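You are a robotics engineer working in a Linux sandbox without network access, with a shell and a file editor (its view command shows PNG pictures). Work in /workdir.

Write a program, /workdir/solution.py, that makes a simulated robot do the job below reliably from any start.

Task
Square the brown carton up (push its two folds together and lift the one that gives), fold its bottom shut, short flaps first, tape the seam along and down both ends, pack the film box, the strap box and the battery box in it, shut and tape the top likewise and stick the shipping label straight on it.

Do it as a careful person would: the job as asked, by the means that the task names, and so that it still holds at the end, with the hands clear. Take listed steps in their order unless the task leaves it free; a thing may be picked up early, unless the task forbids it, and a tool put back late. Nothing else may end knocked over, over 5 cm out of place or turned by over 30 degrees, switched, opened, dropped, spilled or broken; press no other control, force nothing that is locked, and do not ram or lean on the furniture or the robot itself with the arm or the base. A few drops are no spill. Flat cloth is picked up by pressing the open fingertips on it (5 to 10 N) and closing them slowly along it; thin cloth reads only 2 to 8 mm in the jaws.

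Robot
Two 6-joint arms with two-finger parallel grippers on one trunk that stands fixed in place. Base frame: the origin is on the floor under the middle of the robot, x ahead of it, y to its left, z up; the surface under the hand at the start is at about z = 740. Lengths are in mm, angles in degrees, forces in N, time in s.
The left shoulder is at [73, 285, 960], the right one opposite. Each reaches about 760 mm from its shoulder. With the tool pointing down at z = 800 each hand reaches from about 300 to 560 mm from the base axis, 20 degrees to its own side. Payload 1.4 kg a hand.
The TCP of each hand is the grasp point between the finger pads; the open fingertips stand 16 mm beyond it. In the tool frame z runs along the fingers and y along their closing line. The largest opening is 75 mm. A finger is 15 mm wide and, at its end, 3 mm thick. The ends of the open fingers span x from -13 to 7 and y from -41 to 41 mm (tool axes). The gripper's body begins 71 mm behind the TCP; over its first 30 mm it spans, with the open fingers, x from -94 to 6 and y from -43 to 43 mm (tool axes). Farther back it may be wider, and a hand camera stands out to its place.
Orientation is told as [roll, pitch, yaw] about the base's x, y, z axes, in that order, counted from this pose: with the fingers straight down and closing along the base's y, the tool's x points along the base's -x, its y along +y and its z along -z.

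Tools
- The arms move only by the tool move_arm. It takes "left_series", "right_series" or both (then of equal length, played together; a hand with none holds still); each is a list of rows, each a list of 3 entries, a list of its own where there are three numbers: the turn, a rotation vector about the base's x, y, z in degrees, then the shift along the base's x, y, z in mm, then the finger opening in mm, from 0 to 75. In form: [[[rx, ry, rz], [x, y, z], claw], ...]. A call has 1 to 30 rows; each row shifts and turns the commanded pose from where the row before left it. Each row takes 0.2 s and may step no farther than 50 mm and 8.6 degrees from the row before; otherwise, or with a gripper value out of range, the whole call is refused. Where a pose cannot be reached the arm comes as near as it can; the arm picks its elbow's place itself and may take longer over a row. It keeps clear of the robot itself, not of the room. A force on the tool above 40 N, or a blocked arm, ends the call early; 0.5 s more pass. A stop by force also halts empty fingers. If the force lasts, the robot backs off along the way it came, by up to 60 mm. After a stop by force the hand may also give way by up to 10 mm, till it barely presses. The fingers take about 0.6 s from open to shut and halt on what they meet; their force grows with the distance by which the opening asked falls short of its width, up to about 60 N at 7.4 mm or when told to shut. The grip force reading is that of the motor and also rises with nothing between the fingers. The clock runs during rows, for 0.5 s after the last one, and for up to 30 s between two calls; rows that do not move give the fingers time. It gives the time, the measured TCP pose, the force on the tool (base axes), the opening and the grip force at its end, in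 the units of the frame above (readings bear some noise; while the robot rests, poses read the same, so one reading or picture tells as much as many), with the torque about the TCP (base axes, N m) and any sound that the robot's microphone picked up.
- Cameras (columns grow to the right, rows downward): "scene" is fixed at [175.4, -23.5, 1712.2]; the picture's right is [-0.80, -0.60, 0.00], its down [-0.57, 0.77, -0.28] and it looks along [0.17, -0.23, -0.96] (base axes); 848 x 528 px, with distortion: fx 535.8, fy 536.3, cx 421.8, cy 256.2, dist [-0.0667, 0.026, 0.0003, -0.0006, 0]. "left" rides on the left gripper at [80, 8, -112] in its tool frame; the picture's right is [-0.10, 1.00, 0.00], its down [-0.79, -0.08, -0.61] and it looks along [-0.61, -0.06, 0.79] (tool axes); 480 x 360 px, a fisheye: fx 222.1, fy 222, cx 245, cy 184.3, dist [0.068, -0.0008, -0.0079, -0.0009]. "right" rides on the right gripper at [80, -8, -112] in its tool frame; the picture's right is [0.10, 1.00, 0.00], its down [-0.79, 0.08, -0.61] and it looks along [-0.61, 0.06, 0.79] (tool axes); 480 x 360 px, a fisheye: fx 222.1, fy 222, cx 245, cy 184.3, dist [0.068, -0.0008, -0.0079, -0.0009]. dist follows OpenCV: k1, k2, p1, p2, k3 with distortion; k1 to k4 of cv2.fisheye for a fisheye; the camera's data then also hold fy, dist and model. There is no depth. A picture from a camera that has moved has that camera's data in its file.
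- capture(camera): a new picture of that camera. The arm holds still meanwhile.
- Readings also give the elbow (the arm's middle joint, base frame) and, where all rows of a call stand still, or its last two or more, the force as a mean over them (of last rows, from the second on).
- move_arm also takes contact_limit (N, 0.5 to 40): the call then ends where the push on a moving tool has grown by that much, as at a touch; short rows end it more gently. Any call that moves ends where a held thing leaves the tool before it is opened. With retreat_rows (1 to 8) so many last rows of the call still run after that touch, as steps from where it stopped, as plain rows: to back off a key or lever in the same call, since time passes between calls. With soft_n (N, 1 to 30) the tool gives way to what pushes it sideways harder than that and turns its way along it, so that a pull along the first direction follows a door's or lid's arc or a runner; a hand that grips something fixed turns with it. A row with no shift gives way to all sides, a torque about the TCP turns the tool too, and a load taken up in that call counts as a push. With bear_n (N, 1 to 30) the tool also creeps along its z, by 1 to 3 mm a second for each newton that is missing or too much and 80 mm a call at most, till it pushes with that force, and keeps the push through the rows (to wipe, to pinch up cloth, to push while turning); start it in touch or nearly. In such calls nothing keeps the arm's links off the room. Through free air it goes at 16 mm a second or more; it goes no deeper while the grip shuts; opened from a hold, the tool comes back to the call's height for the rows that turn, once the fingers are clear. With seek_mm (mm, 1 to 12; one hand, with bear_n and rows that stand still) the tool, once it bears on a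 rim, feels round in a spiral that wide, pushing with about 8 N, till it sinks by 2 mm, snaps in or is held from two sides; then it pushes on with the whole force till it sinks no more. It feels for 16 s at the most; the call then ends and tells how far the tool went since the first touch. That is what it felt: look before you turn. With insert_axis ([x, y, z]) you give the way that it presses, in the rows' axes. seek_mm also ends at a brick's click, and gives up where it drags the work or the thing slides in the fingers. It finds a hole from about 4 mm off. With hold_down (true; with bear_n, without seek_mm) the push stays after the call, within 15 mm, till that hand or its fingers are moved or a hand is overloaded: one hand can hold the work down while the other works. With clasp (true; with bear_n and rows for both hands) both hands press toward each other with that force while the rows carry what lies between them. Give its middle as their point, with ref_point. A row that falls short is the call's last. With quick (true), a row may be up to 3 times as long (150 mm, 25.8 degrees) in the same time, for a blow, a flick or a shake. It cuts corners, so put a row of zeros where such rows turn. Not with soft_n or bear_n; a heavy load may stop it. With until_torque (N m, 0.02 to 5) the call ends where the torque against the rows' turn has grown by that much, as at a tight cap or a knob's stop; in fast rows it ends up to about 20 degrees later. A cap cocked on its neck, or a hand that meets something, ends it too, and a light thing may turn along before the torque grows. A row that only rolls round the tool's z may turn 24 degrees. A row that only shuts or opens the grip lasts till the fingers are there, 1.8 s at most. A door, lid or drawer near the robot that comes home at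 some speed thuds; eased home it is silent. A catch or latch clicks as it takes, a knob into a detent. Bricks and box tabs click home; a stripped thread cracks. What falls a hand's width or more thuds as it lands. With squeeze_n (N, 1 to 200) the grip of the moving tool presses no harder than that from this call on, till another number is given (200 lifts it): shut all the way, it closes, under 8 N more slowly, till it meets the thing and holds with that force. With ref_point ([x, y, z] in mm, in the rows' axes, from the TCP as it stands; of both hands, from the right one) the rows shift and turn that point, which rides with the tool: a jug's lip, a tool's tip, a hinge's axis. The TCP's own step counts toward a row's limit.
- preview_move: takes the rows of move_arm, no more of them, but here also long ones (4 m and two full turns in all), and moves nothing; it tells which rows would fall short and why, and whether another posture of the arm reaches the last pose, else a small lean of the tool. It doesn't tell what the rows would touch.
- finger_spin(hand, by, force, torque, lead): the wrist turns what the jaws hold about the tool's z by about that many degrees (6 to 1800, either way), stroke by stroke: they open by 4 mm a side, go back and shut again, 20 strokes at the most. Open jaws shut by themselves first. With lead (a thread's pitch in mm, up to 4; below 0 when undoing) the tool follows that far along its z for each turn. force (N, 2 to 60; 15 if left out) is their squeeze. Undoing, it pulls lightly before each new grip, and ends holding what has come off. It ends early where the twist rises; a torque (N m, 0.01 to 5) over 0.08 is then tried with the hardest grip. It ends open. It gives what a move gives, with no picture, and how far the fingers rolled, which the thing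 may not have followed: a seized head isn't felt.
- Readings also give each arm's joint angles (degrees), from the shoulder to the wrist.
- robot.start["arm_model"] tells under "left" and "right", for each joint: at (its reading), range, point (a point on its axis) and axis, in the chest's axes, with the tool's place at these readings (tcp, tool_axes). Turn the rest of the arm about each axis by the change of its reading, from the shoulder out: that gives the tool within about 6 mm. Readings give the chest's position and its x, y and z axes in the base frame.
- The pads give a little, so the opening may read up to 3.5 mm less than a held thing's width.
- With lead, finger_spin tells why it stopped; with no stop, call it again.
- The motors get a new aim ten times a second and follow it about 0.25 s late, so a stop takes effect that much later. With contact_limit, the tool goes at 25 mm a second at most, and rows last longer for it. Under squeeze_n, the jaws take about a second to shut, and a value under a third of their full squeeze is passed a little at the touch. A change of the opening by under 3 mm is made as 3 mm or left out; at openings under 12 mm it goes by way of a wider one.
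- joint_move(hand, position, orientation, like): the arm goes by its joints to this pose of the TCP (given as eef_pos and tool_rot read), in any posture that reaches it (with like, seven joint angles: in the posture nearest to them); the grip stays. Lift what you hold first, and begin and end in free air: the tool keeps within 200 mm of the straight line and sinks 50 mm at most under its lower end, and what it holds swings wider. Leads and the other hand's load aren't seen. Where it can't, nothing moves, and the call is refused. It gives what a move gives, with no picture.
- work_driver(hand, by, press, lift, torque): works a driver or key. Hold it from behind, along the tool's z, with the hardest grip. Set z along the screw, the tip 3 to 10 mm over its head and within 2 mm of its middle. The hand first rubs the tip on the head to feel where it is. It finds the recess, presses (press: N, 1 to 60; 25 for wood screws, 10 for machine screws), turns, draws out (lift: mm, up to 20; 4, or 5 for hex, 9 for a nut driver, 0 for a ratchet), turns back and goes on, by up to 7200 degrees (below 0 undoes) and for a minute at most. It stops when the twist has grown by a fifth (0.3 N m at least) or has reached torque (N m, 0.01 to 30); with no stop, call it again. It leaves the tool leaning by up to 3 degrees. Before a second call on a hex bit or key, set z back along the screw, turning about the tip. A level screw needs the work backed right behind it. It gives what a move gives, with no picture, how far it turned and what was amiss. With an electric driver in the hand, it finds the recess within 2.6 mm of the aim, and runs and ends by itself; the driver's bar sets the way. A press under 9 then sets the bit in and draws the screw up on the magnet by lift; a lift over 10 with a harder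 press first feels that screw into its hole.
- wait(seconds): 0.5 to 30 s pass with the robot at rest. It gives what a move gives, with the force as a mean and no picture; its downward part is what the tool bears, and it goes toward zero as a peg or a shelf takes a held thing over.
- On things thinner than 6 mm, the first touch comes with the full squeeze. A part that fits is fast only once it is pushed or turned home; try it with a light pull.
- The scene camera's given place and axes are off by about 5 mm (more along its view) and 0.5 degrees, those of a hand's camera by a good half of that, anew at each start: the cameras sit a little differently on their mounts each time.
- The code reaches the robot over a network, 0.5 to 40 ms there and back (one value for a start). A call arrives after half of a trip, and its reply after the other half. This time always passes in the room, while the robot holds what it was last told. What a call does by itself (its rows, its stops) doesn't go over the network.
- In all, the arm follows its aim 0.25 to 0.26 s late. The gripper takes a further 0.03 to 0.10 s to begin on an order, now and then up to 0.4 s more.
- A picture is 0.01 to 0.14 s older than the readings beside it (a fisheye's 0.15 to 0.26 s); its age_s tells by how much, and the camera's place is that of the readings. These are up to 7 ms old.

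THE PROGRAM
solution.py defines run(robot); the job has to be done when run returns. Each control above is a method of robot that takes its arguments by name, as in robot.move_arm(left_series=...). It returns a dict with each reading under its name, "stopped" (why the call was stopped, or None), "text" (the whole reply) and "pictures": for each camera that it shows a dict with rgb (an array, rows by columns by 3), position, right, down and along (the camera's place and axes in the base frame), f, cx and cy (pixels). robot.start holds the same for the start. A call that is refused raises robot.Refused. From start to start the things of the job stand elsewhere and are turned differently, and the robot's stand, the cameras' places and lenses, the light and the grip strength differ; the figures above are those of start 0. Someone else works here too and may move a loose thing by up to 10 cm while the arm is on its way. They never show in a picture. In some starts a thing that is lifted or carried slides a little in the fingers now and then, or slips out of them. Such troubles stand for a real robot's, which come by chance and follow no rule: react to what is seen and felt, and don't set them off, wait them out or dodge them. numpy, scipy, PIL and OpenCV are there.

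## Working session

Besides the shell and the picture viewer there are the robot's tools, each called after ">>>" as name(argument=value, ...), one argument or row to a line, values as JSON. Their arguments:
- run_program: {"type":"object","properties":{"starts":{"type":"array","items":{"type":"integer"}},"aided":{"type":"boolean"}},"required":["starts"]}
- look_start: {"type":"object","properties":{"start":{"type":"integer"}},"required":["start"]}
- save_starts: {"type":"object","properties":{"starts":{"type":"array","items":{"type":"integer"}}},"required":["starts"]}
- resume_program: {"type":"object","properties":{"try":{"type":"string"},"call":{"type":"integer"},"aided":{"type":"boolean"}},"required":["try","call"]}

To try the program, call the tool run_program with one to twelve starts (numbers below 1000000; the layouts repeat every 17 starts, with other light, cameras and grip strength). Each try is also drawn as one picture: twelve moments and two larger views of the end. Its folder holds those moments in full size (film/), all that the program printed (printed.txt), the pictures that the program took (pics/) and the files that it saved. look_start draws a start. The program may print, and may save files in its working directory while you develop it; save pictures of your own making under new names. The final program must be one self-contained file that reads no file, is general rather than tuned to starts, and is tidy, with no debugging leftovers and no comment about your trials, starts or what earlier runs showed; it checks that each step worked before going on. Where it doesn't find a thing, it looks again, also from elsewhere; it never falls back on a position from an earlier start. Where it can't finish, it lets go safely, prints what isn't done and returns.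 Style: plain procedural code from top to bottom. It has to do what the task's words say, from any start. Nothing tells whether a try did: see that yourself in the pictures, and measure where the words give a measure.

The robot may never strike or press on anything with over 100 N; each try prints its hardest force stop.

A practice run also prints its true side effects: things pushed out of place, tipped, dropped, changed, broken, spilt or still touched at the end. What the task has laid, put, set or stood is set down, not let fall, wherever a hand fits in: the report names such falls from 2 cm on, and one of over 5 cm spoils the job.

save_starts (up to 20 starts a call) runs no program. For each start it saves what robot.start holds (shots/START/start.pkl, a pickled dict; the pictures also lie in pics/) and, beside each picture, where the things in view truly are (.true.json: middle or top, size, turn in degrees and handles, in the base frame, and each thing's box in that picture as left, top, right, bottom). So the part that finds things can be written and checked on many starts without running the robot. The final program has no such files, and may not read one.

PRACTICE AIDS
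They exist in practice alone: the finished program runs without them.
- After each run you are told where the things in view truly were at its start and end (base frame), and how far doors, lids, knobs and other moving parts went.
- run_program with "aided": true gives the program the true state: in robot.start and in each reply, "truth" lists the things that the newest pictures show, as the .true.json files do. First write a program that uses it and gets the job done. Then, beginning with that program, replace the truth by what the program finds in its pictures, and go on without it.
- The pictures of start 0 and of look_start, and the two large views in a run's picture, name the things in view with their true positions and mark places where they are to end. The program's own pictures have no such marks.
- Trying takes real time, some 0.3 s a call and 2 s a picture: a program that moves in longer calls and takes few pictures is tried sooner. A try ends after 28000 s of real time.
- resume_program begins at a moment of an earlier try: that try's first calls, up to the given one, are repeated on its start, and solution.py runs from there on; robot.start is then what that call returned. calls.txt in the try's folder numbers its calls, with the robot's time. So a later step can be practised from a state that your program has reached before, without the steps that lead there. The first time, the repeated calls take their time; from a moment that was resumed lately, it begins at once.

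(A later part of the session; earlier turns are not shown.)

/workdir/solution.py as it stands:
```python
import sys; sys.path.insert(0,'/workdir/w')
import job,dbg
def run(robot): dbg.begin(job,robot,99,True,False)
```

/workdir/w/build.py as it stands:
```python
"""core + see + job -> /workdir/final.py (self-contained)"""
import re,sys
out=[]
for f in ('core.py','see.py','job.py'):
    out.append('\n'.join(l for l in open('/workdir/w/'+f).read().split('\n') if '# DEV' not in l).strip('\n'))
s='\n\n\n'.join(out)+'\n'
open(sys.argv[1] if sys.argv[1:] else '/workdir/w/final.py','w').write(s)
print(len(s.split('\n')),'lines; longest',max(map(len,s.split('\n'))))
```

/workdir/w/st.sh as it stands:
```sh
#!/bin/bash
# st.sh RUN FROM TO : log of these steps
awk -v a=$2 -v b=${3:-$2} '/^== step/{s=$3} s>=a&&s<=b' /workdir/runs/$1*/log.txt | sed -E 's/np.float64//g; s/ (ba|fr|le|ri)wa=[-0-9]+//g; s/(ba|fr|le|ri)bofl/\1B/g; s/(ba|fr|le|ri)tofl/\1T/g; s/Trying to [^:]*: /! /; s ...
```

>>> run_program(
  starts=[273,274,275,276,277,278,279,280,281,282,283,284],
  aided=true,
)

```text
start 273: the program ran to its end; ended at 1577 s after 770 calls; force stops 0; side effects: none; picture: runs/125_start273/film.png
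truly, at the start (base frame, mm): brown carton middle [489.0, -273.0, 742.0], turned -110.0 degrees; film box middle [607.0, -103.0, 759.0], turned -176.0 degrees; brown carton inside top [447.0, -258.0, 818.0], turned -110.0 degrees; strap box middle [463.0, -73.0, 760.0], turned 5.0 degrees; battery box middle [518.0, 119.0, 755.0], turned 5.0 degrees; shipping label middle [705.0, 29.0, 815.0], turned -98.0 degrees; brown carton front bottom flap middle [406.0, -243.0, 742.0], turned to 0.0 degrees (shut 90.0, open 0.0); brown carton left bottom flap middle [421.0, -211.0, 748.0], turned to 0.0 degrees (shut 90.0, open 0.0); brown carton back bottom flap middle [355.0, -384.0, 751.0], turned to 0.0 degrees (shut 90.0, open 0.0); brown carton right bottom flap middle [347.0, -418.0, 744.0], turned to -0.0 degrees (shut 90.0, open 0.0); brown carton left wall middle [501.0, -240.0, 748.0], turned to 2.0 degrees (shut 90.0, open 0.0); brown carton back wall middle [439.0, -414.0, 751.0], turned to 178.0 degrees (shut 90.0, open 0.0); brown carton front top flap middle [573.0, -303.0, 742.0], turned to 0.0 degrees (shut 90.0, open 0.0); brown carton left top flap middle [581.0, -269.0, 748.0], turned to 0.0 degrees (shut 90.0, open 0.0); brown carton back top flap middle [522.0, -444.0, 751.0], turned to 0.0 degrees (shut 90.0, open 0.0)
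truly, at the end (base frame, mm): brown carton middle [494.0, -181.0, 792.0], turned -88.0 degrees; shipping label middle [449.0, -178.0, 845.0], turned -178.0 degrees
truly, parts that move: brown carton front bottom flap turns from 90 (shut) to 0 (open) degrees: 0 at the start, 0 to 90.3 on the way, 90 at the end; brown carton left bottom flap turns from 90 (shut) to 0 (open) degrees: 0 at the start, 0 to 151 on the way, 89.7 at the end; brown carton back bottom flap turns from 90 (shut) to 0 (open) degrees: 0 at the start, -11.3 to 90 on the way, 90 at the end; brown carton right bottom flap turns from 90 (shut) to 0 (open) degrees: -0 at the start, -0 to 160.8 on the way, 89.7 at the end; brown carton left wall turns from 90 (shut) to 0 (open) degrees: 2 at the start, 2 to 135 on the way, 88.8 at the end; brown carton back wall turns from 90 (shut) to 0 (open) degrees: 178 at the start, 45 to 178 on the way, 91.2 at the end; brown carton front top flap turns from 90 (shut) to 0 (open) degrees: 0 at the start, -0.2 to 90.3 on the way, 90.2 at the end; brown carton left top flap turns from 90 (shut) to 0 (open) degrees: 0 at the start, 0 to 134.3 on the way, 89.9 at the end

start 274: the program ran to its end; ended at 1470 s after 710 calls; force stops 0; side effects: none; picture: runs/125_start274/film.png
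truly, at the start (base frame, mm): brown carton middle [450.0, -255.0, 742.0], turned -90.0 degrees; film box middle [575.0, -94.0, 759.0], turned 159.0 degrees; brown carton inside top [405.0, -255.0, 818.0], turned -90.0 degrees; strap box middle [371.0, -16.0, 760.0], turned -1.0 degrees; battery box middle [455.0, 103.0, 755.0], turned -18.0 degrees; shipping label middle [555.0, 50.0, 815.0], turned -90.0 degrees; brown carton front bottom flap middle [361.0, -255.0, 742.0], turned to 0.0 degrees (shut 90.0, open 0.0); brown carton left bottom flap middle [365.0, -220.0, 748.0], turned to 0.0 degrees (shut 90.0, open 0.0); brown carton back bottom flap middle [361.0, -405.0, 751.0], turned to 0.0 degrees (shut 90.0, open 0.0); brown carton left wall middle [450.0, -220.0, 748.0], turned to 2.0 degrees (shut 90.0, open 0.0); brown carton back wall middle [450.0, -405.0, 751.0], turned to 178.0 degrees (shut 90.0, open 0.0); brown carton left top flap middle [535.0, -220.0, 748.0], turned to 0.0 degrees (shut 90.0, open 0.0); brown carton front top flap middle [539.0, -255.0, 742.0], turned to 0.0 degrees (shut 90.0, open 0.0); brown carton back top flap middle [539.0, -405.0, 751.0], turned to 0.0 degrees (shut 90.0, open 0.0)
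truly, at the end (base frame, mm): brown carton middle [473.0, -183.0, 792.0], turned -87.0 degrees; shipping label middle [428.0, -191.0, 845.0], turned -177.0 degrees
truly, parts that move: brown carton front bottom flap turns from 90 (shut) to 0 (open) degrees: 0 at the start, 0 to 90.3 on the way, 89.9 at the end; brown carton left bottom flap turns from 90 (shut) to 0 (open) degrees: 0 at the start, 0 to 153.6 on the way, 89.7 at the end; brown carton back bottom flap turns from 90 (shut) to 0 (open) degrees: 0 at the start, -14.2 to 90 on the way, 90 at the end; brown carton left wall turns from 90 (shut) to 0 (open) degrees: 2 at the start, 2 to 135 on the way, 89 at the end; brown carton back wall turns from 90 (shut) to 0 (open) degrees: 178 at the start, 45 to 178 on the way, 91 at the end; brown carton left top flap turns from 90 (shut) to 0 (open) degrees: 0 at the start, -0.1 to 132.3 on the way, 89.8 at the end; brown carton front top flap turns from 90 (shut) to 0 (open) degrees: 0 at the start, -1 to 90.3 on the way, 90.1 at the end; brown carton back top flap turns from 90 (shut) to 0 (open) degrees: 0 at the start, -4.3 to 90.1 on the way, 89.8 at the end

start 275: the program ran to its end; ended at 1767 s after 850 calls; force stops 0; side effects: none; picture: runs/125_start275/film.png
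truly, at the start (base frame, mm): brown carton middle [458.0, -169.0, 742.0], turned -97.0 degrees; film box middle [540.0, 37.0, 759.0], turned -99.0 degrees; brown carton inside top [413.0, -163.0, 818.0], turned -97.0 degrees; strap box middle [375.0, 62.0, 760.0], turned 147.0 degrees; battery box middle [533.0, 206.0, 755.0], turned 91.0 degrees; shipping label middle [653.0, 169.0, 815.0], turned -125.0 degrees; brown carton left bottom flap middle [378.0, -123.0, 748.0], turned to 0.0 degrees (shut 90.0, open 0.0); brown carton front bottom flap middle [369.0, -157.0, 742.0], turned to 0.0 degrees (shut 90.0, open 0.0); brown carton back bottom flap middle [350.0, -306.0, 751.0], turned to 0.0 degrees (shut 90.0, open 0.0); brown carton left wall middle [462.0, -134.0, 748.0], turned to 2.0 degrees (shut 90.0, open 0.0); brown carton right bottom flap middle [350.0, -341.0, 744.0], turned to -0.0 degrees (shut 90.0, open 0.0); brown carton back wall middle [439.0, -317.0, 751.0], turned to 178.0 degrees (shut 90.0, open 0.0); brown carton right wall middle [434.0, -352.0, 744.0], turned to 2.0 degrees (shut 90.0, open 0.0); brown carton left top flap middle [546.0, -144.0, 748.0], turned to 0.0 degrees (shut 90.0, open 0.0); brown carton front top flap middle [546.0, -180.0, 742.0], turned to 0.0 degrees (shut 90.0, open 0.0); brown carton back top flap middle [527.0, -328.0, 751.0], turned to 0.0 degrees (shut 90.0, open 0.0)
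truly, at the end (base frame, mm): brown carton middle [496.0, -185.0, 792.0], turned -88.0 degrees; shipping label middle [450.0, -187.0, 845.0], turned 180.0 degrees
truly, parts that move: brown carton left bottom flap turns from 90 (shut) to 0 (open) degrees: 0 at the start, 0 to 155.1 on the way, 89.8 at the end; brown carton front bottom flap turns from 90 (shut) to 0 (open) degrees: 0 at the start, -1.5 to 90.3 on the way, 90.1 at the end; brown carton back bottom flap turns from 90 (shut) to 0 (open) degrees: 0 at the start, -17.8 to 90.3 on the way, 90 at the end; brown carton left wall turns from 90 (shut) to 0 (open) degrees: 2 at the start, 2 to 135 on the way, 88.8 at the end; brown carton right bottom flap turns from 90 (shut) to 0 (open) degrees: -0 at the start, -0 to 157.4 on the way, 89.7 at the end; brown carton back wall turns from 90 (shut) to 0 (open) degrees: 178 at the start, 45 to 178 on the way, 91.2 at the end; brown carton right wall turns from 90 (shut) to 0 (open) degrees: 2 at the start, 2 to 135 on the way, 88.8 at the end; brown carton left top flap turns from 90 (shut) to 0 (open) degrees: 0 at the start, 0 to 132.3 on the way, 89.9 at the end

start 276: the program ran to its end; ended at 1803 s after 874 calls; force stops 0; side effects: none; picture: runs/125_start276/film.png
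truly, at the start (base frame, mm): brown carton middle [429.0, -92.0, 742.0], turned -87.0 degrees; film box middle [505.0, 111.0, 759.0], turned 12.0 degrees; brown carton inside top [385.0, -95.0, 818.0], turned -87.0 degrees; strap box middle [359.0, 144.0, 760.0], turned 35.0 degrees; battery box middle [299.0, 252.0, 755.0], turned -76.0 degrees; shipping label middle [504.0, 303.0, 815.0], turned -73.0 degrees; brown carton left bottom flap middle [343.0, -62.0, 748.0], turned to 0.0 degrees (shut 90.0, open 0.0); brown carton front bottom flap middle [340.0, -97.0, 742.0], turned to 0.0 degrees (shut 90.0, open 0.0); brown carton left wall middle [427.0, -57.0, 748.0], turned to 2.0 degrees (shut 90.0, open 0.0); brown carton back bottom flap middle [349.0, -247.0, 751.0], turned to 0.0 degrees (shut 90.0, open 0.0); brown carton back wall middle [437.0, -242.0, 751.0], turned to 178.0 degrees (shut 90.0, open 0.0); brown carton left top flap middle [512.0, -53.0, 748.0], turned to 0.0 degrees (shut 90.0, open 0.0); brown carton front top flap middle [518.0, -87.0, 742.0], turned to 0.0 degrees (shut 90.0, open 0.0); brown carton back top flap middle [526.0, -237.0, 751.0], turned to 0.0 degrees (shut 90.0, open 0.0); label feeder middle [528.0, 310.0, 777.0], turned -73.0 degrees; red tape gun middle [414.0, -466.0, 769.0], turned 10.0 degrees
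truly, at the end (base frame, mm): brown carton middle [496.0, -179.0, 792.0], turned -88.0 degrees; shipping label middle [456.0, -179.0, 845.0], turned -177.0 degrees
truly, parts that move: brown carton left bottom flap turns from 90 (shut) to 0 (open) degrees: 0 at the start, 0 to 152.7 on the way, 89.7 at the end; brown carton front bottom flap turns from 90 (shut) to 0 (open) degrees: 0 at the start, -1.5 to 90.3 on the way, 89.9 at the end; brown carton left wall turns from 90 (shut) to 0 (open) degrees: 2 at the start, 2 to 135 on the way, 88.8 at the end; brown carton back bottom flap turns from 90 (shut) to 0 (open) degrees: 0 at the start, -10.5 to 89.9 on the way, 89.9 at the end; brown carton back wall turns from 90 (shut) to 0 (open) degrees: 178 at the start, 45 to 178 on the way, 91.2 at the end; brown carton left top flap turns from 90 (shut) to 0 (open) degrees: 0 at the start, 0 to 132.4 on the way, 89.9 at the end; brown carton front top flap turns from 90 (shut) to 0 (open) degrees: 0 at the start, -2.4 to 90.3 on the way, 90.2 at the end; brown carton back top flap turns from 90 (shut) to 0 (open) degrees: 0 at the start, -4.7 to 90.1 on the way, 89.9 at the end

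start 277: the program ran to its end; ended at 1513 s after 740 calls; force stops 0; side effects: none; picture: runs/125_start277/film.png
truly, at the start (base frame, mm): brown carton middle [360.0, -220.0, 742.0], turned -78.0 degrees; film box middle [563.0, -100.0, 759.0], turned -13.0 degrees; brown carton inside top [316.0, -230.0, 818.0], turned -78.0 degrees; strap box middle [355.0, -21.0, 760.0], turned -143.0 degrees; battery box middle [267.0, 148.0, 755.0], turned -52.0 degrees; shipping label middle [496.0, 157.0, 815.0], turned -104.0 degrees; brown carton front bottom flap middle [273.0, -239.0, 742.0], turned to 0.0 degrees (shut 90.0, open 0.0); brown carton left bottom flap middle [270.0, -204.0, 748.0], turned to 0.0 degrees (shut 90.0, open 0.0); brown carton left wall middle [353.0, -186.0, 748.0], turned to 2.0 degrees (shut 90.0, open 0.0); brown carton back bottom flap middle [305.0, -385.0, 751.0], turned to 0.0 degrees (shut 90.0, open 0.0); brown carton back wall middle [392.0, -367.0, 751.0], turned to 178.0 degrees (shut 90.0, open 0.0); brown carton front top flap middle [447.0, -202.0, 742.0], turned to 0.0 degrees (shut 90.0, open 0.0); brown carton left top flap middle [436.0, -168.0, 748.0], turned to 0.0 degrees (shut 90.0, open 0.0); brown carton back top flap middle [478.0, -348.0, 751.0], turned to 0.0 degrees (shut 90.0, open 0.0); label feeder middle [521.0, 151.0, 777.0], turned -104.0 degrees; red tape gun middle [414.0, -616.0, 769.0], turned 10.0 degrees
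truly, at the end (base frame, mm): brown carton middle [487.0, -170.0, 792.0], turned -86.0 degrees; shipping label middle [444.0, -173.0, 845.0], turned -175.0 degrees
truly, parts that move: brown carton front bottom flap turns from 90 (shut) to 0 (open) degrees: 0 at the start, 0 to 90.4 on the way, 90 at the end; brown carton left bottom flap turns from 90 (shut) to 0 (open) degrees: 0 at the start, 0 to 156.5 on the way, 89.7 at the end; brown carton left wall turns from 90 (shut) to 0 (open) degrees: 2 at the start, 2 to 135 on the way, 88.9 at the end; brown carton back bottom flap turns from 90 (shut) to 0 (open) degrees: 0 at the start, -9.7 to 90.1 on the way, 90 at the end; brown carton back wall turns from 90 (shut) to 0 (open) degrees: 178 at the start, 45 to 178 on the way, 91.1 at the end; brown carton front top flap turns from 90 (shut) to 0 (open) degrees: 0 at the start, -0.4 to 90.3 on the way, 90.1 at the end; brown carton left top flap turns from 90 (shut) to 0 (open) degrees: 0 at the start, 0 to 134.4 on the way, 89.8 at the end; brown carton back top flap turns from 90 (shut) to 0 (open) degrees: 0 at the start, -3.9 to 90.1 on the way, 89.8 at the end

start 278: the program ran to its end; ended at 1595 s after 756 calls; force stops 0; side effects: none; picture: runs/125_start278/film.png
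truly, at the start (base frame, mm): brown carton middle [400.0, -205.0, 742.0], turned -90.0 degrees; film box middle [585.0, -34.0, 759.0], turned -140.0 degrees; brown carton inside top [355.0, -205.0, 818.0], turned -90.0 degrees; strap box middle [379.0, -10.0, 760.0], turned -82.0 degrees; battery box middle [251.0, 42.0, 755.0], turned 142.0 degrees; shipping label middle [505.0, 100.0, 815.0], turned -90.0 degrees; brown carton back bottom flap middle [311.0, -355.0, 751.0], turned to 0.0 degrees (shut 90.0, open 0.0); brown carton front bottom flap middle [311.0, -205.0, 742.0], turned to 0.0 degrees (shut 90.0, open 0.0); brown carton left bottom flap middle [315.0, -170.0, 748.0], turned to 0.0 degrees (shut 90.0, open 0.0); brown carton back wall middle [400.0, -355.0, 751.0], turned to 178.0 degrees (shut 90.0, open 0.0); brown carton left wall middle [400.0, -170.0, 748.0], turned to 2.0 degrees (shut 90.0, open 0.0); brown carton back top flap middle [489.0, -355.0, 751.0], turned to 0.0 degrees (shut 90.0, open 0.0); brown carton front top flap middle [489.0, -205.0, 742.0], turned to 0.0 degrees (shut 90.0, open 0.0); brown carton left top flap middle [485.0, -170.0, 748.0], turned to 0.0 degrees (shut 90.0, open 0.0); label feeder middle [531.0, 100.0, 777.0], turned -90.0 degrees; red tape gun middle [414.0, -616.0, 769.0], turned 10.0 degrees
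truly, at the end (base frame, mm): brown carton middle [498.0, -202.0, 792.0], turned -89.0 degrees; shipping label middle [454.0, -208.0, 845.0], turned -178.0 degrees
truly, parts that move: brown carton back bottom flap turns from 90 (shut) to 0 (open) degrees: 0 at the start, -18.4 to 89.9 on the way, 89.7 at the end; brown carton front bottom flap turns from 90 (shut) to 0 (open) degrees: 0 at the start, 0 to 90.3 on the way, 90.1 at the end; brown carton left bottom flap turns from 90 (shut) to 0 (open) degrees: 0 at the start, 0 to 155.8 on the way, 89.7 at the end; brown carton back wall turns from 90 (shut) to 0 (open) degrees: 178 at the start, 45 to 178 on the way, 91.1 at the end; brown carton left wall turns from 90 (shut) to 0 (open) degrees: 2 at the start, 2 to 135 on the way, 88.9 at the end; brown carton back top flap turns from 90 (shut) to 0 (open) degrees: 0 at the start, -3.9 to 89.9 on the way, 89.6 at the end; brown carton front top flap turns from 90 (shut) to 0 (open) degrees: 0 at the start, -0.2 to 90.3 on the way, 90.1 at the end; brown carton left top flap turns from 90 (shut) to 0 (open) degrees: 0 at the start, 0 to 134.3 on the way, 89.8 at the end

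start 279: the program ran to its end; ended at 1679 s after 789 calls; force stops 0; side effects: none; picture: runs/125_start279/film.png
truly, at the start (base frame, mm): brown carton middle [391.0, -138.0, 742.0], turned -86.0 degrees; film box middle [529.0, 60.0, 759.0], turned 175.0 degrees; brown carton inside top [346.0, -141.0, 818.0], turned -86.0 degrees; strap box middle [367.0, 78.0, 760.0], turned 55.0 degrees; battery box middle [363.0, 308.0, 755.0], turned 100.0 degrees; shipping label middle [500.0, 229.0, 815.0], turned -72.0 degrees; brown carton left wall middle [388.0, -103.0, 748.0], turned to 2.0 degrees (shut 90.0, open 0.0); brown carton left bottom flap middle [304.0, -109.0, 748.0], turned to 0.0 degrees (shut 90.0, open 0.0); brown carton front bottom flap middle [302.0, -144.0, 742.0], turned to 0.0 degrees (shut 90.0, open 0.0); brown carton back wall middle [401.0, -288.0, 751.0], turned to 178.0 degrees (shut 90.0, open 0.0); brown carton back bottom flap middle [313.0, -294.0, 751.0], turned to 0.0 degrees (shut 90.0, open 0.0); brown carton left top flap middle [473.0, -97.0, 748.0], turned to 0.0 degrees (shut 90.0, open 0.0); brown carton front top flap middle [480.0, -132.0, 742.0], turned to 0.0 degrees (shut 90.0, open 0.0); label feeder middle [525.0, 237.0, 777.0], turned -72.0 degrees; brown carton right wall middle [404.0, -323.0, 744.0], turned to 2.0 degrees (shut 90.0, open 0.0); brown carton right bottom flap middle [319.0, -329.0, 744.0], turned to -0.0 degrees (shut 90.0, open 0.0)
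truly, at the end (base frame, mm): brown carton middle [513.0, -193.0, 792.0], turned -91.0 degrees; shipping label middle [471.0, -200.0, 845.0], turned 177.0 degrees
truly, parts that move: brown carton left wall turns from 90 (shut) to 0 (open) degrees: 2 at the start, 2 to 135 on the way, 88.9 at the end; brown carton left bottom flap turns from 90 (shut) to 0 (open) degrees: 0 at the start, 0 to 157.5 on the way, 89.7 at the end; brown carton front bottom flap turns from 90 (shut) to 0 (open) degrees: 0 at the start, -1 to 90.4 on the way, 90 at the end; brown carton back wall turns from 90 (shut) to 0 (open) degrees: 178 at the start, 45 to 178 on the way, 91.1 at the end; brown carton back bottom flap turns from 90 (shut) to 0 (open) degrees: 0 at the start, -10.4 to 90 on the way, 90 at the end; brown carton left top flap turns from 90 (shut) to 0 (open) degrees: 0 at the start, 0 to 132.4 on the way, 89.9 at the end; brown carton front top flap turns from 90 (shut) to 0 (open) degrees: 0 at the start, -0.7 to 90.3 on the way, 90.2 at the end; brown carton right wall turns from 90 (shut) to 0 (open) degrees: 2 at the start, 2 to 135 on the way, 88.9 at the end

start 280: the program ran to its end; ended at 1469 s after 712 calls; force stops 0; side effects: none; picture: runs/125_start280/film.png
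truly, at the start (base frame, mm): film box middle [542.0, 49.0, 759.0], turned -7.0 degrees; brown carton inside top [430.0, -156.0, 818.0], turned -91.0 degrees; strap box middle [399.0, 57.0, 760.0], turned -156.0 degrees; battery box middle [361.0, 163.0, 755.0], turned -52.0 degrees; shipping label middle [530.0, 216.0, 815.0], turned -103.0 degrees; brown carton left bottom flap middle [390.0, -121.0, 748.0], turned to 0.0 degrees (shut 90.0, open 0.0); brown carton front bottom flap middle [386.0, -156.0, 742.0], turned to 0.0 degrees (shut 90.0, open 0.0); brown carton left wall middle [475.0, -122.0, 748.0], turned to 2.0 degrees (shut 90.0, open 0.0); brown carton back bottom flap middle [383.0, -305.0, 751.0], turned to 0.0 degrees (shut 90.0, open 0.0); label feeder middle [555.0, 211.0, 777.0], turned -103.0 degrees; brown carton back wall middle [472.0, -307.0, 751.0], turned to 178.0 degrees (shut 90.0, open 0.0); brown carton left top flap middle [560.0, -124.0, 748.0], turned to 0.0 degrees (shut 90.0, open 0.0); brown carton front top flap middle [563.0, -159.0, 742.0], turned to 0.0 degrees (shut 90.0, open 0.0); brown carton back top flap middle [560.0, -309.0, 751.0], turned to 0.0 degrees (shut 90.0, open 0.0)
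truly, at the end (base frame, mm): brown carton middle [504.0, -187.0, 792.0], turned -90.0 degrees; shipping label middle [460.0, -192.0, 845.0], turned 180.0 degrees
truly, parts that move: brown carton left bottom flap turns from 90 (shut) to 0 (open) degrees: 0 at the start, 0 to 155.4 on the way, 89.7 at the end; brown carton front bottom flap turns from 90 (shut) to 0 (open) degrees: 0 at the start, 0 to 90.3 on the way, 90 at the end; brown carton left wall turns from 90 (shut) to 0 (open) degrees: 2 at the start, 2 to 135 on the way, 89 at the end; brown carton back bottom flap turns from 90 (shut) to 0 (open) degrees: 0 at the start, -12.7 to 90.1 on the way, 90 at the end; brown carton back wall turns from 90 (shut) to 0 (open) degrees: 178 at the start, 45 to 178 on the way, 91 at the end; brown carton left top flap turns from 90 (shut) to 0 (open) degrees: 0 at the start, -0.9 to 132.4 on the way, 89.9 at the end; brown carton front top flap turns from 90 (shut) to 0 (open) degrees: 0 at the start, -0.4 to 90.3 on the way, 90.2 at the end; brown carton back top flap turns from 90 (shut) to 0 (open) degrees: 0 at the start, -3.2 to 89.9 on the way, 89.6 at the end

start 281: the program ran to its end; ended at 1498 s after 715 calls; force stops 0; side effects: none; picture: runs/125_start281/film.png
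truly, at the start (base frame, mm): brown carton middle [290.0, -83.0, 742.0], turned -90.0 degrees; film box middle [482.0, 106.0, 759.0], turned 173.0 degrees; brown carton inside top [245.0, -83.0, 818.0], turned -90.0 degrees; strap box middle [348.0, 175.0, 760.0], turned 11.0 degrees; battery box middle [359.0, 276.0, 755.0], turned -166.0 degrees; shipping label middle [459.0, 227.0, 815.0], turned -96.0 degrees; brown carton left wall middle [290.0, -48.0, 748.0], turned to 2.0 degrees (shut 90.0, open 0.0); brown carton left top flap middle [375.0, -48.0, 748.0], turned to 0.0 degrees (shut 90.0, open 0.0); brown carton front top flap middle [379.0, -83.0, 742.0], turned to 0.0 degrees (shut 90.0, open 0.0); brown carton left bottom flap middle [205.0, -48.0, 748.0], turned to 0.0 degrees (shut 90.0, open 0.0); brown carton back wall middle [290.0, -233.0, 751.0], turned to 178.0 degrees (shut 90.0, open 0.0); brown carton front bottom flap middle [201.0, -83.0, 742.0], turned to 0.0 degrees (shut 90.0, open 0.0); brown carton back top flap middle [379.0, -233.0, 751.0], turned to 0.0 degrees (shut 90.0, open 0.0); brown carton back bottom flap middle [202.0, -233.0, 751.0], turned to 0.0 degrees (shut 90.0, open 0.0); label feeder middle [485.0, 224.0, 777.0], turned -96.0 degrees; carton leaflet middle [708.0, -100.0, 873.0], turned -86.0 degrees
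truly, at the end (base frame, mm): brown carton middle [471.0, -179.0, 792.0], turned -89.0 degrees; shipping label middle [424.0, -184.0, 845.0], turned -178.0 degrees
truly, parts that move: brown carton left wall turns from 90 (shut) to 0 (open) degrees: 2 at the start, 2 to 135 on the way, 88.8 at the end; brown carton left top flap turns from 90 (shut) to 0 (open) degrees: 0 at the start, 0 to 132.4 on the way, 89.9 at the end; brown carton front top flap turns from 90 (shut) to 0 (open) degrees: 0 at the start, -0.3 to 90.3 on the way, 90.2 at the end; brown carton left bottom flap turns from 90 (shut) to 0 (open) degrees: 0 at the start, 0 to 155.2 on the way, 89.7 at the end; brown carton back wall turns from 90 (shut) to 0 (open) degrees: 178 at the start, 45 to 178 on the way, 91.2 at the end; brown carton front bottom flap turns from 90 (shut) to 0 (open) degrees: 0 at the start, -1.5 to 90.3 on the way, 90 at the end; brown carton back top flap turns from 90 (shut) to 0 (open) degrees: 0 at the start, -4.7 to 90.1 on the way, 89.6 at the end; brown carton back bottom flap turns from 90 (shut) to 0 (open) degrees: 0 at the start, -10.7 to 90.1 on the way, 90 at the end

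start 282: the program ran to its end; ended at 1594 s after 773 calls; force stops 0; side effects: none; picture: runs/125_start282/film.png
truly, at the start (base frame, mm): brown carton middle [546.0, -250.0, 742.0], turned -102.0 degrees; film box middle [609.0, -36.0, 759.0], turned 20.0 degrees; brown carton inside top [502.0, -240.0, 818.0], turned -102.0 degrees; strap box middle [468.0, -23.0, 760.0], turned 150.0 degrees; battery box middle [440.0, 110.0, 755.0], turned 75.0 degrees; shipping label middle [615.0, 176.0, 815.0], turned -117.0 degrees; brown carton front bottom flap middle [459.0, -231.0, 742.0], turned to 0.0 degrees (shut 90.0, open 0.0); brown carton back bottom flap middle [428.0, -378.0, 751.0], turned to 0.0 degrees (shut 90.0, open 0.0); brown carton left bottom flap middle [470.0, -198.0, 748.0], turned to 0.0 degrees (shut 90.0, open 0.0); brown carton right bottom flap middle [424.0, -413.0, 744.0], turned to -0.0 degrees (shut 90.0, open 0.0); brown carton back wall middle [515.0, -396.0, 751.0], turned to 178.0 degrees (shut 90.0, open 0.0); brown carton left wall middle [553.0, -215.0, 748.0], turned to 2.0 degrees (shut 90.0, open 0.0); brown carton left top flap middle [636.0, -233.0, 748.0], turned to 0.0 degrees (shut 90.0, open 0.0); brown carton front top flap middle [633.0, -268.0, 742.0], turned to 0.0 degrees (shut 90.0, open 0.0); brown carton back top flap middle [601.0, -415.0, 751.0], turned to 0.0 degrees (shut 90.0, open 0.0)
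truly, at the end (base frame, mm): brown carton middle [511.0, -178.0, 792.0], turned -87.0 degrees; shipping label middle [469.0, -179.0, 845.0], turned -173.0 degrees
truly, parts that move: brown carton front bottom flap turns from 90 (shut) to 0 (open) degrees: 0 at the start, 0 to 90.3 on the way, 90 at the end; brown carton back bottom flap turns from 90 (shut) to 0 (open) degrees: 0 at the start, -16.7 to 90.3 on the way, 90 at the end; brown carton left bottom flap turns from 90 (shut) to 0 (open) degrees: 0 at the start, 0 to 152.2 on the way, 89.7 at the end; brown carton right bottom flap turns from 90 (shut) to 0 (open) degrees: -0 at the start, -0 to 159 on the way, 89.7 at the end; brown carton back wall turns from 90 (shut) to 0 (open) degrees: 178 at the start, 45 to 178 on the way, 91.1 at the end; brown carton left wall turns from 90 (shut) to 0 (open) degrees: 2 at the start, 2 to 135 on the way, 88.9 at the end; brown carton left top flap turns from 90 (shut) to 0 (open) degrees: 0 at the start, -0.3 to 134.4 on the way, 89.9 at the end; brown carton front top flap turns from 90 (shut) to 0 (open) degrees: 0 at the start, -2.4 to 90.3 on the way, 90.2 at the end

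start 283: the program ran to its end; ended at 1563 s after 746 calls; force stops 0; side effects: none; picture: runs/125_start283/film.png
truly, at the start (base frame, mm): brown carton middle [438.0, -129.0, 742.0], turned -58.0 degrees; film box middle [347.0, 106.0, 759.0], turned 178.0 degrees; brown carton inside top [400.0, -152.0, 818.0], turned -58.0 degrees; strap box middle [571.0, 90.0, 760.0], turned -21.0 degrees; battery box middle [434.0, 312.0, 755.0], turned 160.0 degrees; shipping label middle [570.0, 236.0, 815.0], turned -67.0 degrees; brown carton left bottom flap middle [348.0, -144.0, 748.0], turned to 0.0 degrees (shut 90.0, open 0.0); brown carton front bottom flap middle [363.0, -176.0, 742.0], turned to 0.0 degrees (shut 90.0, open 0.0); brown carton left wall middle [420.0, -99.0, 748.0], turned to 2.0 degrees (shut 90.0, open 0.0); brown carton left top flap middle [492.0, -54.0, 748.0], turned to 0.0 degrees (shut 90.0, open 0.0); brown carton front top flap middle [514.0, -82.0, 742.0], turned to 0.0 degrees (shut 90.0, open 0.0); brown carton back bottom flap middle [442.0, -303.0, 751.0], turned to 0.0 degrees (shut 90.0, open 0.0); brown carton back wall middle [518.0, -256.0, 751.0], turned to 178.0 degrees (shut 90.0, open 0.0); brown carton back top flap middle [593.0, -209.0, 751.0], turned to 0.0 degrees (shut 90.0, open 0.0)
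truly, at the end (base frame, mm): brown carton middle [501.0, -194.0, 792.0], turned -91.0 degrees; shipping label middle [455.0, -204.0, 845.0], turned 178.0 degrees
truly, parts that move: brown carton left bottom flap turns from 90 (shut) to 0 (open) degrees: 0 at the start, 0 to 155.3 on the way, 89.7 at the end; brown carton front bottom flap turns from 90 (shut) to 0 (open) degrees: 0 at the start, -1.5 to 90.3 on the way, 90 at the end; brown carton left wall turns from 90 (shut) to 0 (open) degrees: 2 at the start, 2 to 135 on the way, 88.9 at the end; brown carton left top flap turns from 90 (shut) to 0 (open) degrees: 0 at the start, -1.3 to 132.3 on the way, 89.9 at the end; brown carton front top flap turns from 90 (shut) to 0 (open) degrees: 0 at the start, -0.6 to 90.3 on the way, 90.2 at the end; brown carton back bottom flap turns from 90 (shut) to 0 (open) degrees: 0 at the start, -12.1 to 90.3 on the way, 90 at the end; brown carton back wall turns from 90 (shut) to 0 (open) degrees: 178 at the start, 45 to 178 on the way, 91.1 at the end; brown carton back top flap turns from 90 (shut) to 0 (open) degrees: 0 at the start, -3.6 to 90 on the way, 89.7 at the end

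start 284: the program ran to its end; ended at 1434 s after 701 calls; force stops 0; side effects: none; picture: runs/125_start284/film.png
truly, at the start (base frame, mm): brown carton middle [387.0, -297.0, 742.0], turned -107.0 degrees; film box middle [430.0, -77.0, 759.0], turned -96.0 degrees; brown carton inside top [345.0, -283.0, 818.0], turned -107.0 degrees; strap box middle [286.0, -63.0, 760.0], turned 106.0 degrees; battery box middle [329.0, 142.0, 755.0], turned -158.0 degrees; shipping label middle [528.0, 49.0, 815.0], turned -89.0 degrees; brown carton front bottom flap middle [302.0, -270.0, 742.0], turned to 0.0 degrees (shut 90.0, open 0.0); brown carton left bottom flap middle [317.0, -238.0, 748.0], turned to 0.0 degrees (shut 90.0, open 0.0); brown carton left wall middle [398.0, -263.0, 748.0], turned to 2.0 degrees (shut 90.0, open 0.0); brown carton back bottom flap middle [258.0, -413.0, 751.0], turned to 0.0 degrees (shut 90.0, open 0.0); brown carton back wall middle [343.0, -440.0, 751.0], turned to 178.0 degrees (shut 90.0, open 0.0); brown carton front top flap middle [472.0, -323.0, 742.0], turned to 0.0 degrees (shut 90.0, open 0.0); brown carton left top flap middle [479.0, -288.0, 748.0], turned to 0.0 degrees (shut 90.0, open 0.0); brown carton back top flap middle [427.0, -466.0, 751.0], turned to 0.0 degrees (shut 90.0, open 0.0); label feeder middle [554.0, 50.0, 777.0], turned -89.0 degrees; red tape gun middle [414.0, -666.0, 769.0], turned 10.0 degrees
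truly, at the end (base frame, mm): brown carton middle [501.0, -185.0, 792.0], turned -89.0 degrees; shipping label middle [460.0, -190.0, 845.0], turned -177.0 degrees
truly, parts that move: brown carton front bottom flap turns from 90 (shut) to 0 (open) degrees: 0 at the start, -0.3 to 90.4 on the way, 90 at the end; brown carton left bottom flap turns from 90 (shut) to 0 (open) degrees: 0 at the start, 0 to 161.1 on the way, 89.7 at the end; brown carton left wall turns from 90 (shut) to 0 (open) degrees: 2 at the start, 2 to 135 on the way, 89 at the end; brown carton back bottom flap turns from 90 (shut) to 0 (open) degrees: 0 at the start, -11.8 to 90.1 on the way, 90 at the end; brown carton back wall turns from 90 (shut) to 0 (open) degrees: 178 at the start, 45 to 178 on the way, 91 at the end; brown carton front top flap turns from 90 (shut) to 0 (open) degrees: 0 at the start, -0.1 to 90.3 on the way, 90.2 at the end; brown carton left top flap turns from 90 (shut) to 0 (open) degrees: 0 at the start, 0 to 134.4 on the way, 89.9 at the end; brown carton back top flap turns from 90 (shut) to 0 (open) degrees: 0 at the start, -4.5 to 90.3 on the way, 90.1 at the end
```

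```bash
cd /workdir/w; python3 sum.py 125; grep -h "^heard" /workdir/runs/125_*/log.txt | awk '{ if ($0 ~ /snap/) a++; else b++ } END {print "snapped by stage 3:", a, "not:", b}'; tail -qn1 /workdir/runs/125_*/printed.txt
```

```text
273(L1): [9@249] !it not turned [13@408] R-slip [22@649] !tape gun lay too far off DONE
274(L2): DONE
275(L3): [7@187] !carton moved [12@454] !strap box not in fingers DONE
276(L4): [10@248] R-slip !tape gun slipped out !tape gun slid in fingers R-slip !tape gun slid in fingers [12@510] !strap box not in fingers DONE
277(L5): DONE
278(L6): [12@356] R-reach DONE
279(L7): [13@410] !film box moved !film box not in fingers DONE
280(L8): DONE
281(L9): DONE
282(L10): [14@441] !battery box not in fingers DONE
283(L11): DONE
284(L12): DONE
snapped by stage 3: 73 not: 1
```

```bash
cd /workdir/w; python3 build.py /workdir/w/final.py; python3 lint.py final.py | grep -i -E "undefined|unused"; awk 'length>120' final.py | wc -l; wc -l final.py; cp final.py sol_v10.py; cp final.py /workdir/solution.py; grep -n -i -E "DEV|dbg|truth|open\(|start [0-9]|trial" /workdir/solution.py | head; N=70 W=170 ./st.sh 125_start276 10 10 | cut -c1-170
```

```text
1949 lines; longest 120
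unused top ['run']
unused eased 186 axis 
unused give 193 R 
unused move 282 k 
unused coloured 439 tones param
unused block 445 y param
unused block 445 z param
unused drum 449 x param
unused drum 449 y param
unused drum 449 radius param
unused drum 449 z param
unused paint 465 colour 
unused evidence 478 table 
unused evidence 478 solids 
unused extent 484 colour 
unused ring 490 image param
unused search 501 pic param
unused search 501 z 
unused shown 526 image 
unused lying_carton 547 angle param
unused lying_carton 547 far param
unused standing_carton 554 short param
unused standing_carton 554 long 
unused edges 620 tones 
unused misses 657 errors 
unused misses 657 P 
unused without 740 colour 
unused find 755 area 
unused see_carton 799 reach 
unused see_carton 799 turn 
unused hand_balls 884 claw param
unused at_short_flap 1069 lean param
unused at_short_flap 1069 p 
unused at_short_flap 1069 force 
unused at_short_flap 1069 inner 
unused both 1097 stage 
unused over_gun 1183 claw param
unused over_gun 1183 R 
unused over_gun 1183 inward 
unused swivelled 1194 handle 
unused ways 1231 turn param
unused ways 1231 lean param
unused ways 1231 edge 
unused laying 1275 turn param
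unused laying 1275 more param
unused carry_clasped 1534 postures 
unused both 1539 middle param
unused both 1539 yaw param
unused both 1539 tilt param
unused both 1539 out param
unused both 1539 push param
unused slide_to 1559 z param
unused access 1651 low 
unused relay 1669 outline 
unused put_in 1740 W 
unused put_in 1740 Z 
unused put_in 1740 side 
unused is_packed 1762 found 
unused see_label 1844 rise param
unused see_label 1844 slope param
unused run 1932 attempt 
0
1948 final.py
== step 10 call 248 t 519.3
  scene [423 -183 5] q0.89 standing  [499 -178 866] 95.0 90
  see tape gun right [414 -453 22] q0.62  true [411 -453 769] 21.0
 r tip[365 -491 749] err[-3 -1 -5][0 0 -1] F[-2 -1 5] w21.8
STOP row 10 (right hand): the held thing left the tool
! the tape gun has slipped out.
  see tape gun scene [372 -482 28] q0.80  
  see tape gun right [376 -482 28] q0.42  true [373 -481 769] 27.0
  see tape gun scene [412 -467 12] q0.78  
  scene [423 -183 5] q0.89 standing  [499 -178 866] 95.0 90
  see tape gun right [416 -467 12] q0.67  true [413 -467 769] 11.0
 r tip[363 -497 750] err[-1 -3 -3][-1 0 -1] F[0 -2 4] w21.8
   hub 168 153
! the tape gun has slid in the fingers.
  see tape gun scene [411 -460 23] q0.79  
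  see tape gun right [415 -460 23] q0.51  true [412 -459 769] 23.0
  see tape gun scene [413 -462 13] q0.79  
  scene [423 -183 5] q0.89 standing  [499 -178 866] 95.0 90
  see tape gun right [417 -462 12] q0.67  true [414 -462 769] 12.0
 r tip[365 -491 752] err[-1 -1 -2][-1 0 -1] F[-2 -1 4] w21.8
 roller [-1 -120 -38] [4 -10 -2] 21.8 1 left [-4 -2 3] 48
 roller [4 -121 -23] [0 -7 -9] 21.8 2 left [-4 -2 3] 47
 roller [5 -121 -7] [0 -8 -8] 21.8 3 left [-4 -2 4] 47
 roller [6 -106 25] [0 -1 -9] 21.8 3 left [-2 1 -1] 49
 roller [6 -96 16] [0 -3 8] 21.8 4 left [-2 1 -1] 38
 roller [6 44 16] [-2 -4 0] 21.8 7 left [-3 1 -2] 10
    taped  baB=90 frB=90 leB=90 riB=93 [500 -175 866] 98.0 90
heard ['heard: rip', 'heard: rip', 'heard: rip', 'heard: rip', 'heard: rip, rip, rip']
STOP row 10 (right hand): the held thing left the tool
! an arm was stopped on its way.
  see tape gun scene [427 -457 22] q0.78  
  see tape gun right [431 -458 21] q0.54  true [428 -457 769] 21.0
  see tape gun scene [414 -460 13] q0.78  
  scene [424 -185 8] q0.90 standing  [500 -175 866] 98.0 90
  see tape gun right [418 -460 12] q0.63  true [415 -459 769] 12.0
 r tip[365 -491 749] err[-1 -3 -4][-1 0 -1] F[0 -2 4] w21.8
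   hub 165 103
! the tape gun has slid in the fingers.
  see tape gun scene [436 -453 23] q0.78  
  see tape gun right [441 -454 22] q0.52  true [436 -453 769] 22.0
  see tape gun scene [415 -460 12] q0.78  
  scene [424 -185 7] q0.90 standing  [500 -175 866] 98.0 90
  see tape gun right [418 -461 12] q0.65  true [416 -460 769] 11.0
 r tip[365 -492 750] err[-2 -3 -4][-1 0 -1] F[-1 -2 3] w21.8
 roller [-2 -120 -40] [4 -11 -4] 21.8 1 left [0 -1 0] 49
 roller [1 -121 -23] [0 -8 -9] 21.8 2 left [0 -2 1] 46
 roller [4 -122 -6] [1 -7 -9] 21.8 3 left [0 -2 1] 48
 roller [5 -106 22] [0 -1 -8] 21.8 3 left [0 1 -4] 46
 roller [8 -98 18] [0 -3 9] 21.8 4 left [-1 1 -4] 40
 roller [8 46 19] [-1 -4 2] 21.8 7 left [-1 2 -5] 11
    taped  baB=90 frB=90 leB=90 riB=93 [500 -174 866] 100.0 90
heard ['heard: rip', 'heard: rip', 'heard: rip', 'heard: rip', 'heard: rip, rip, rip', 'heard: snap']
```

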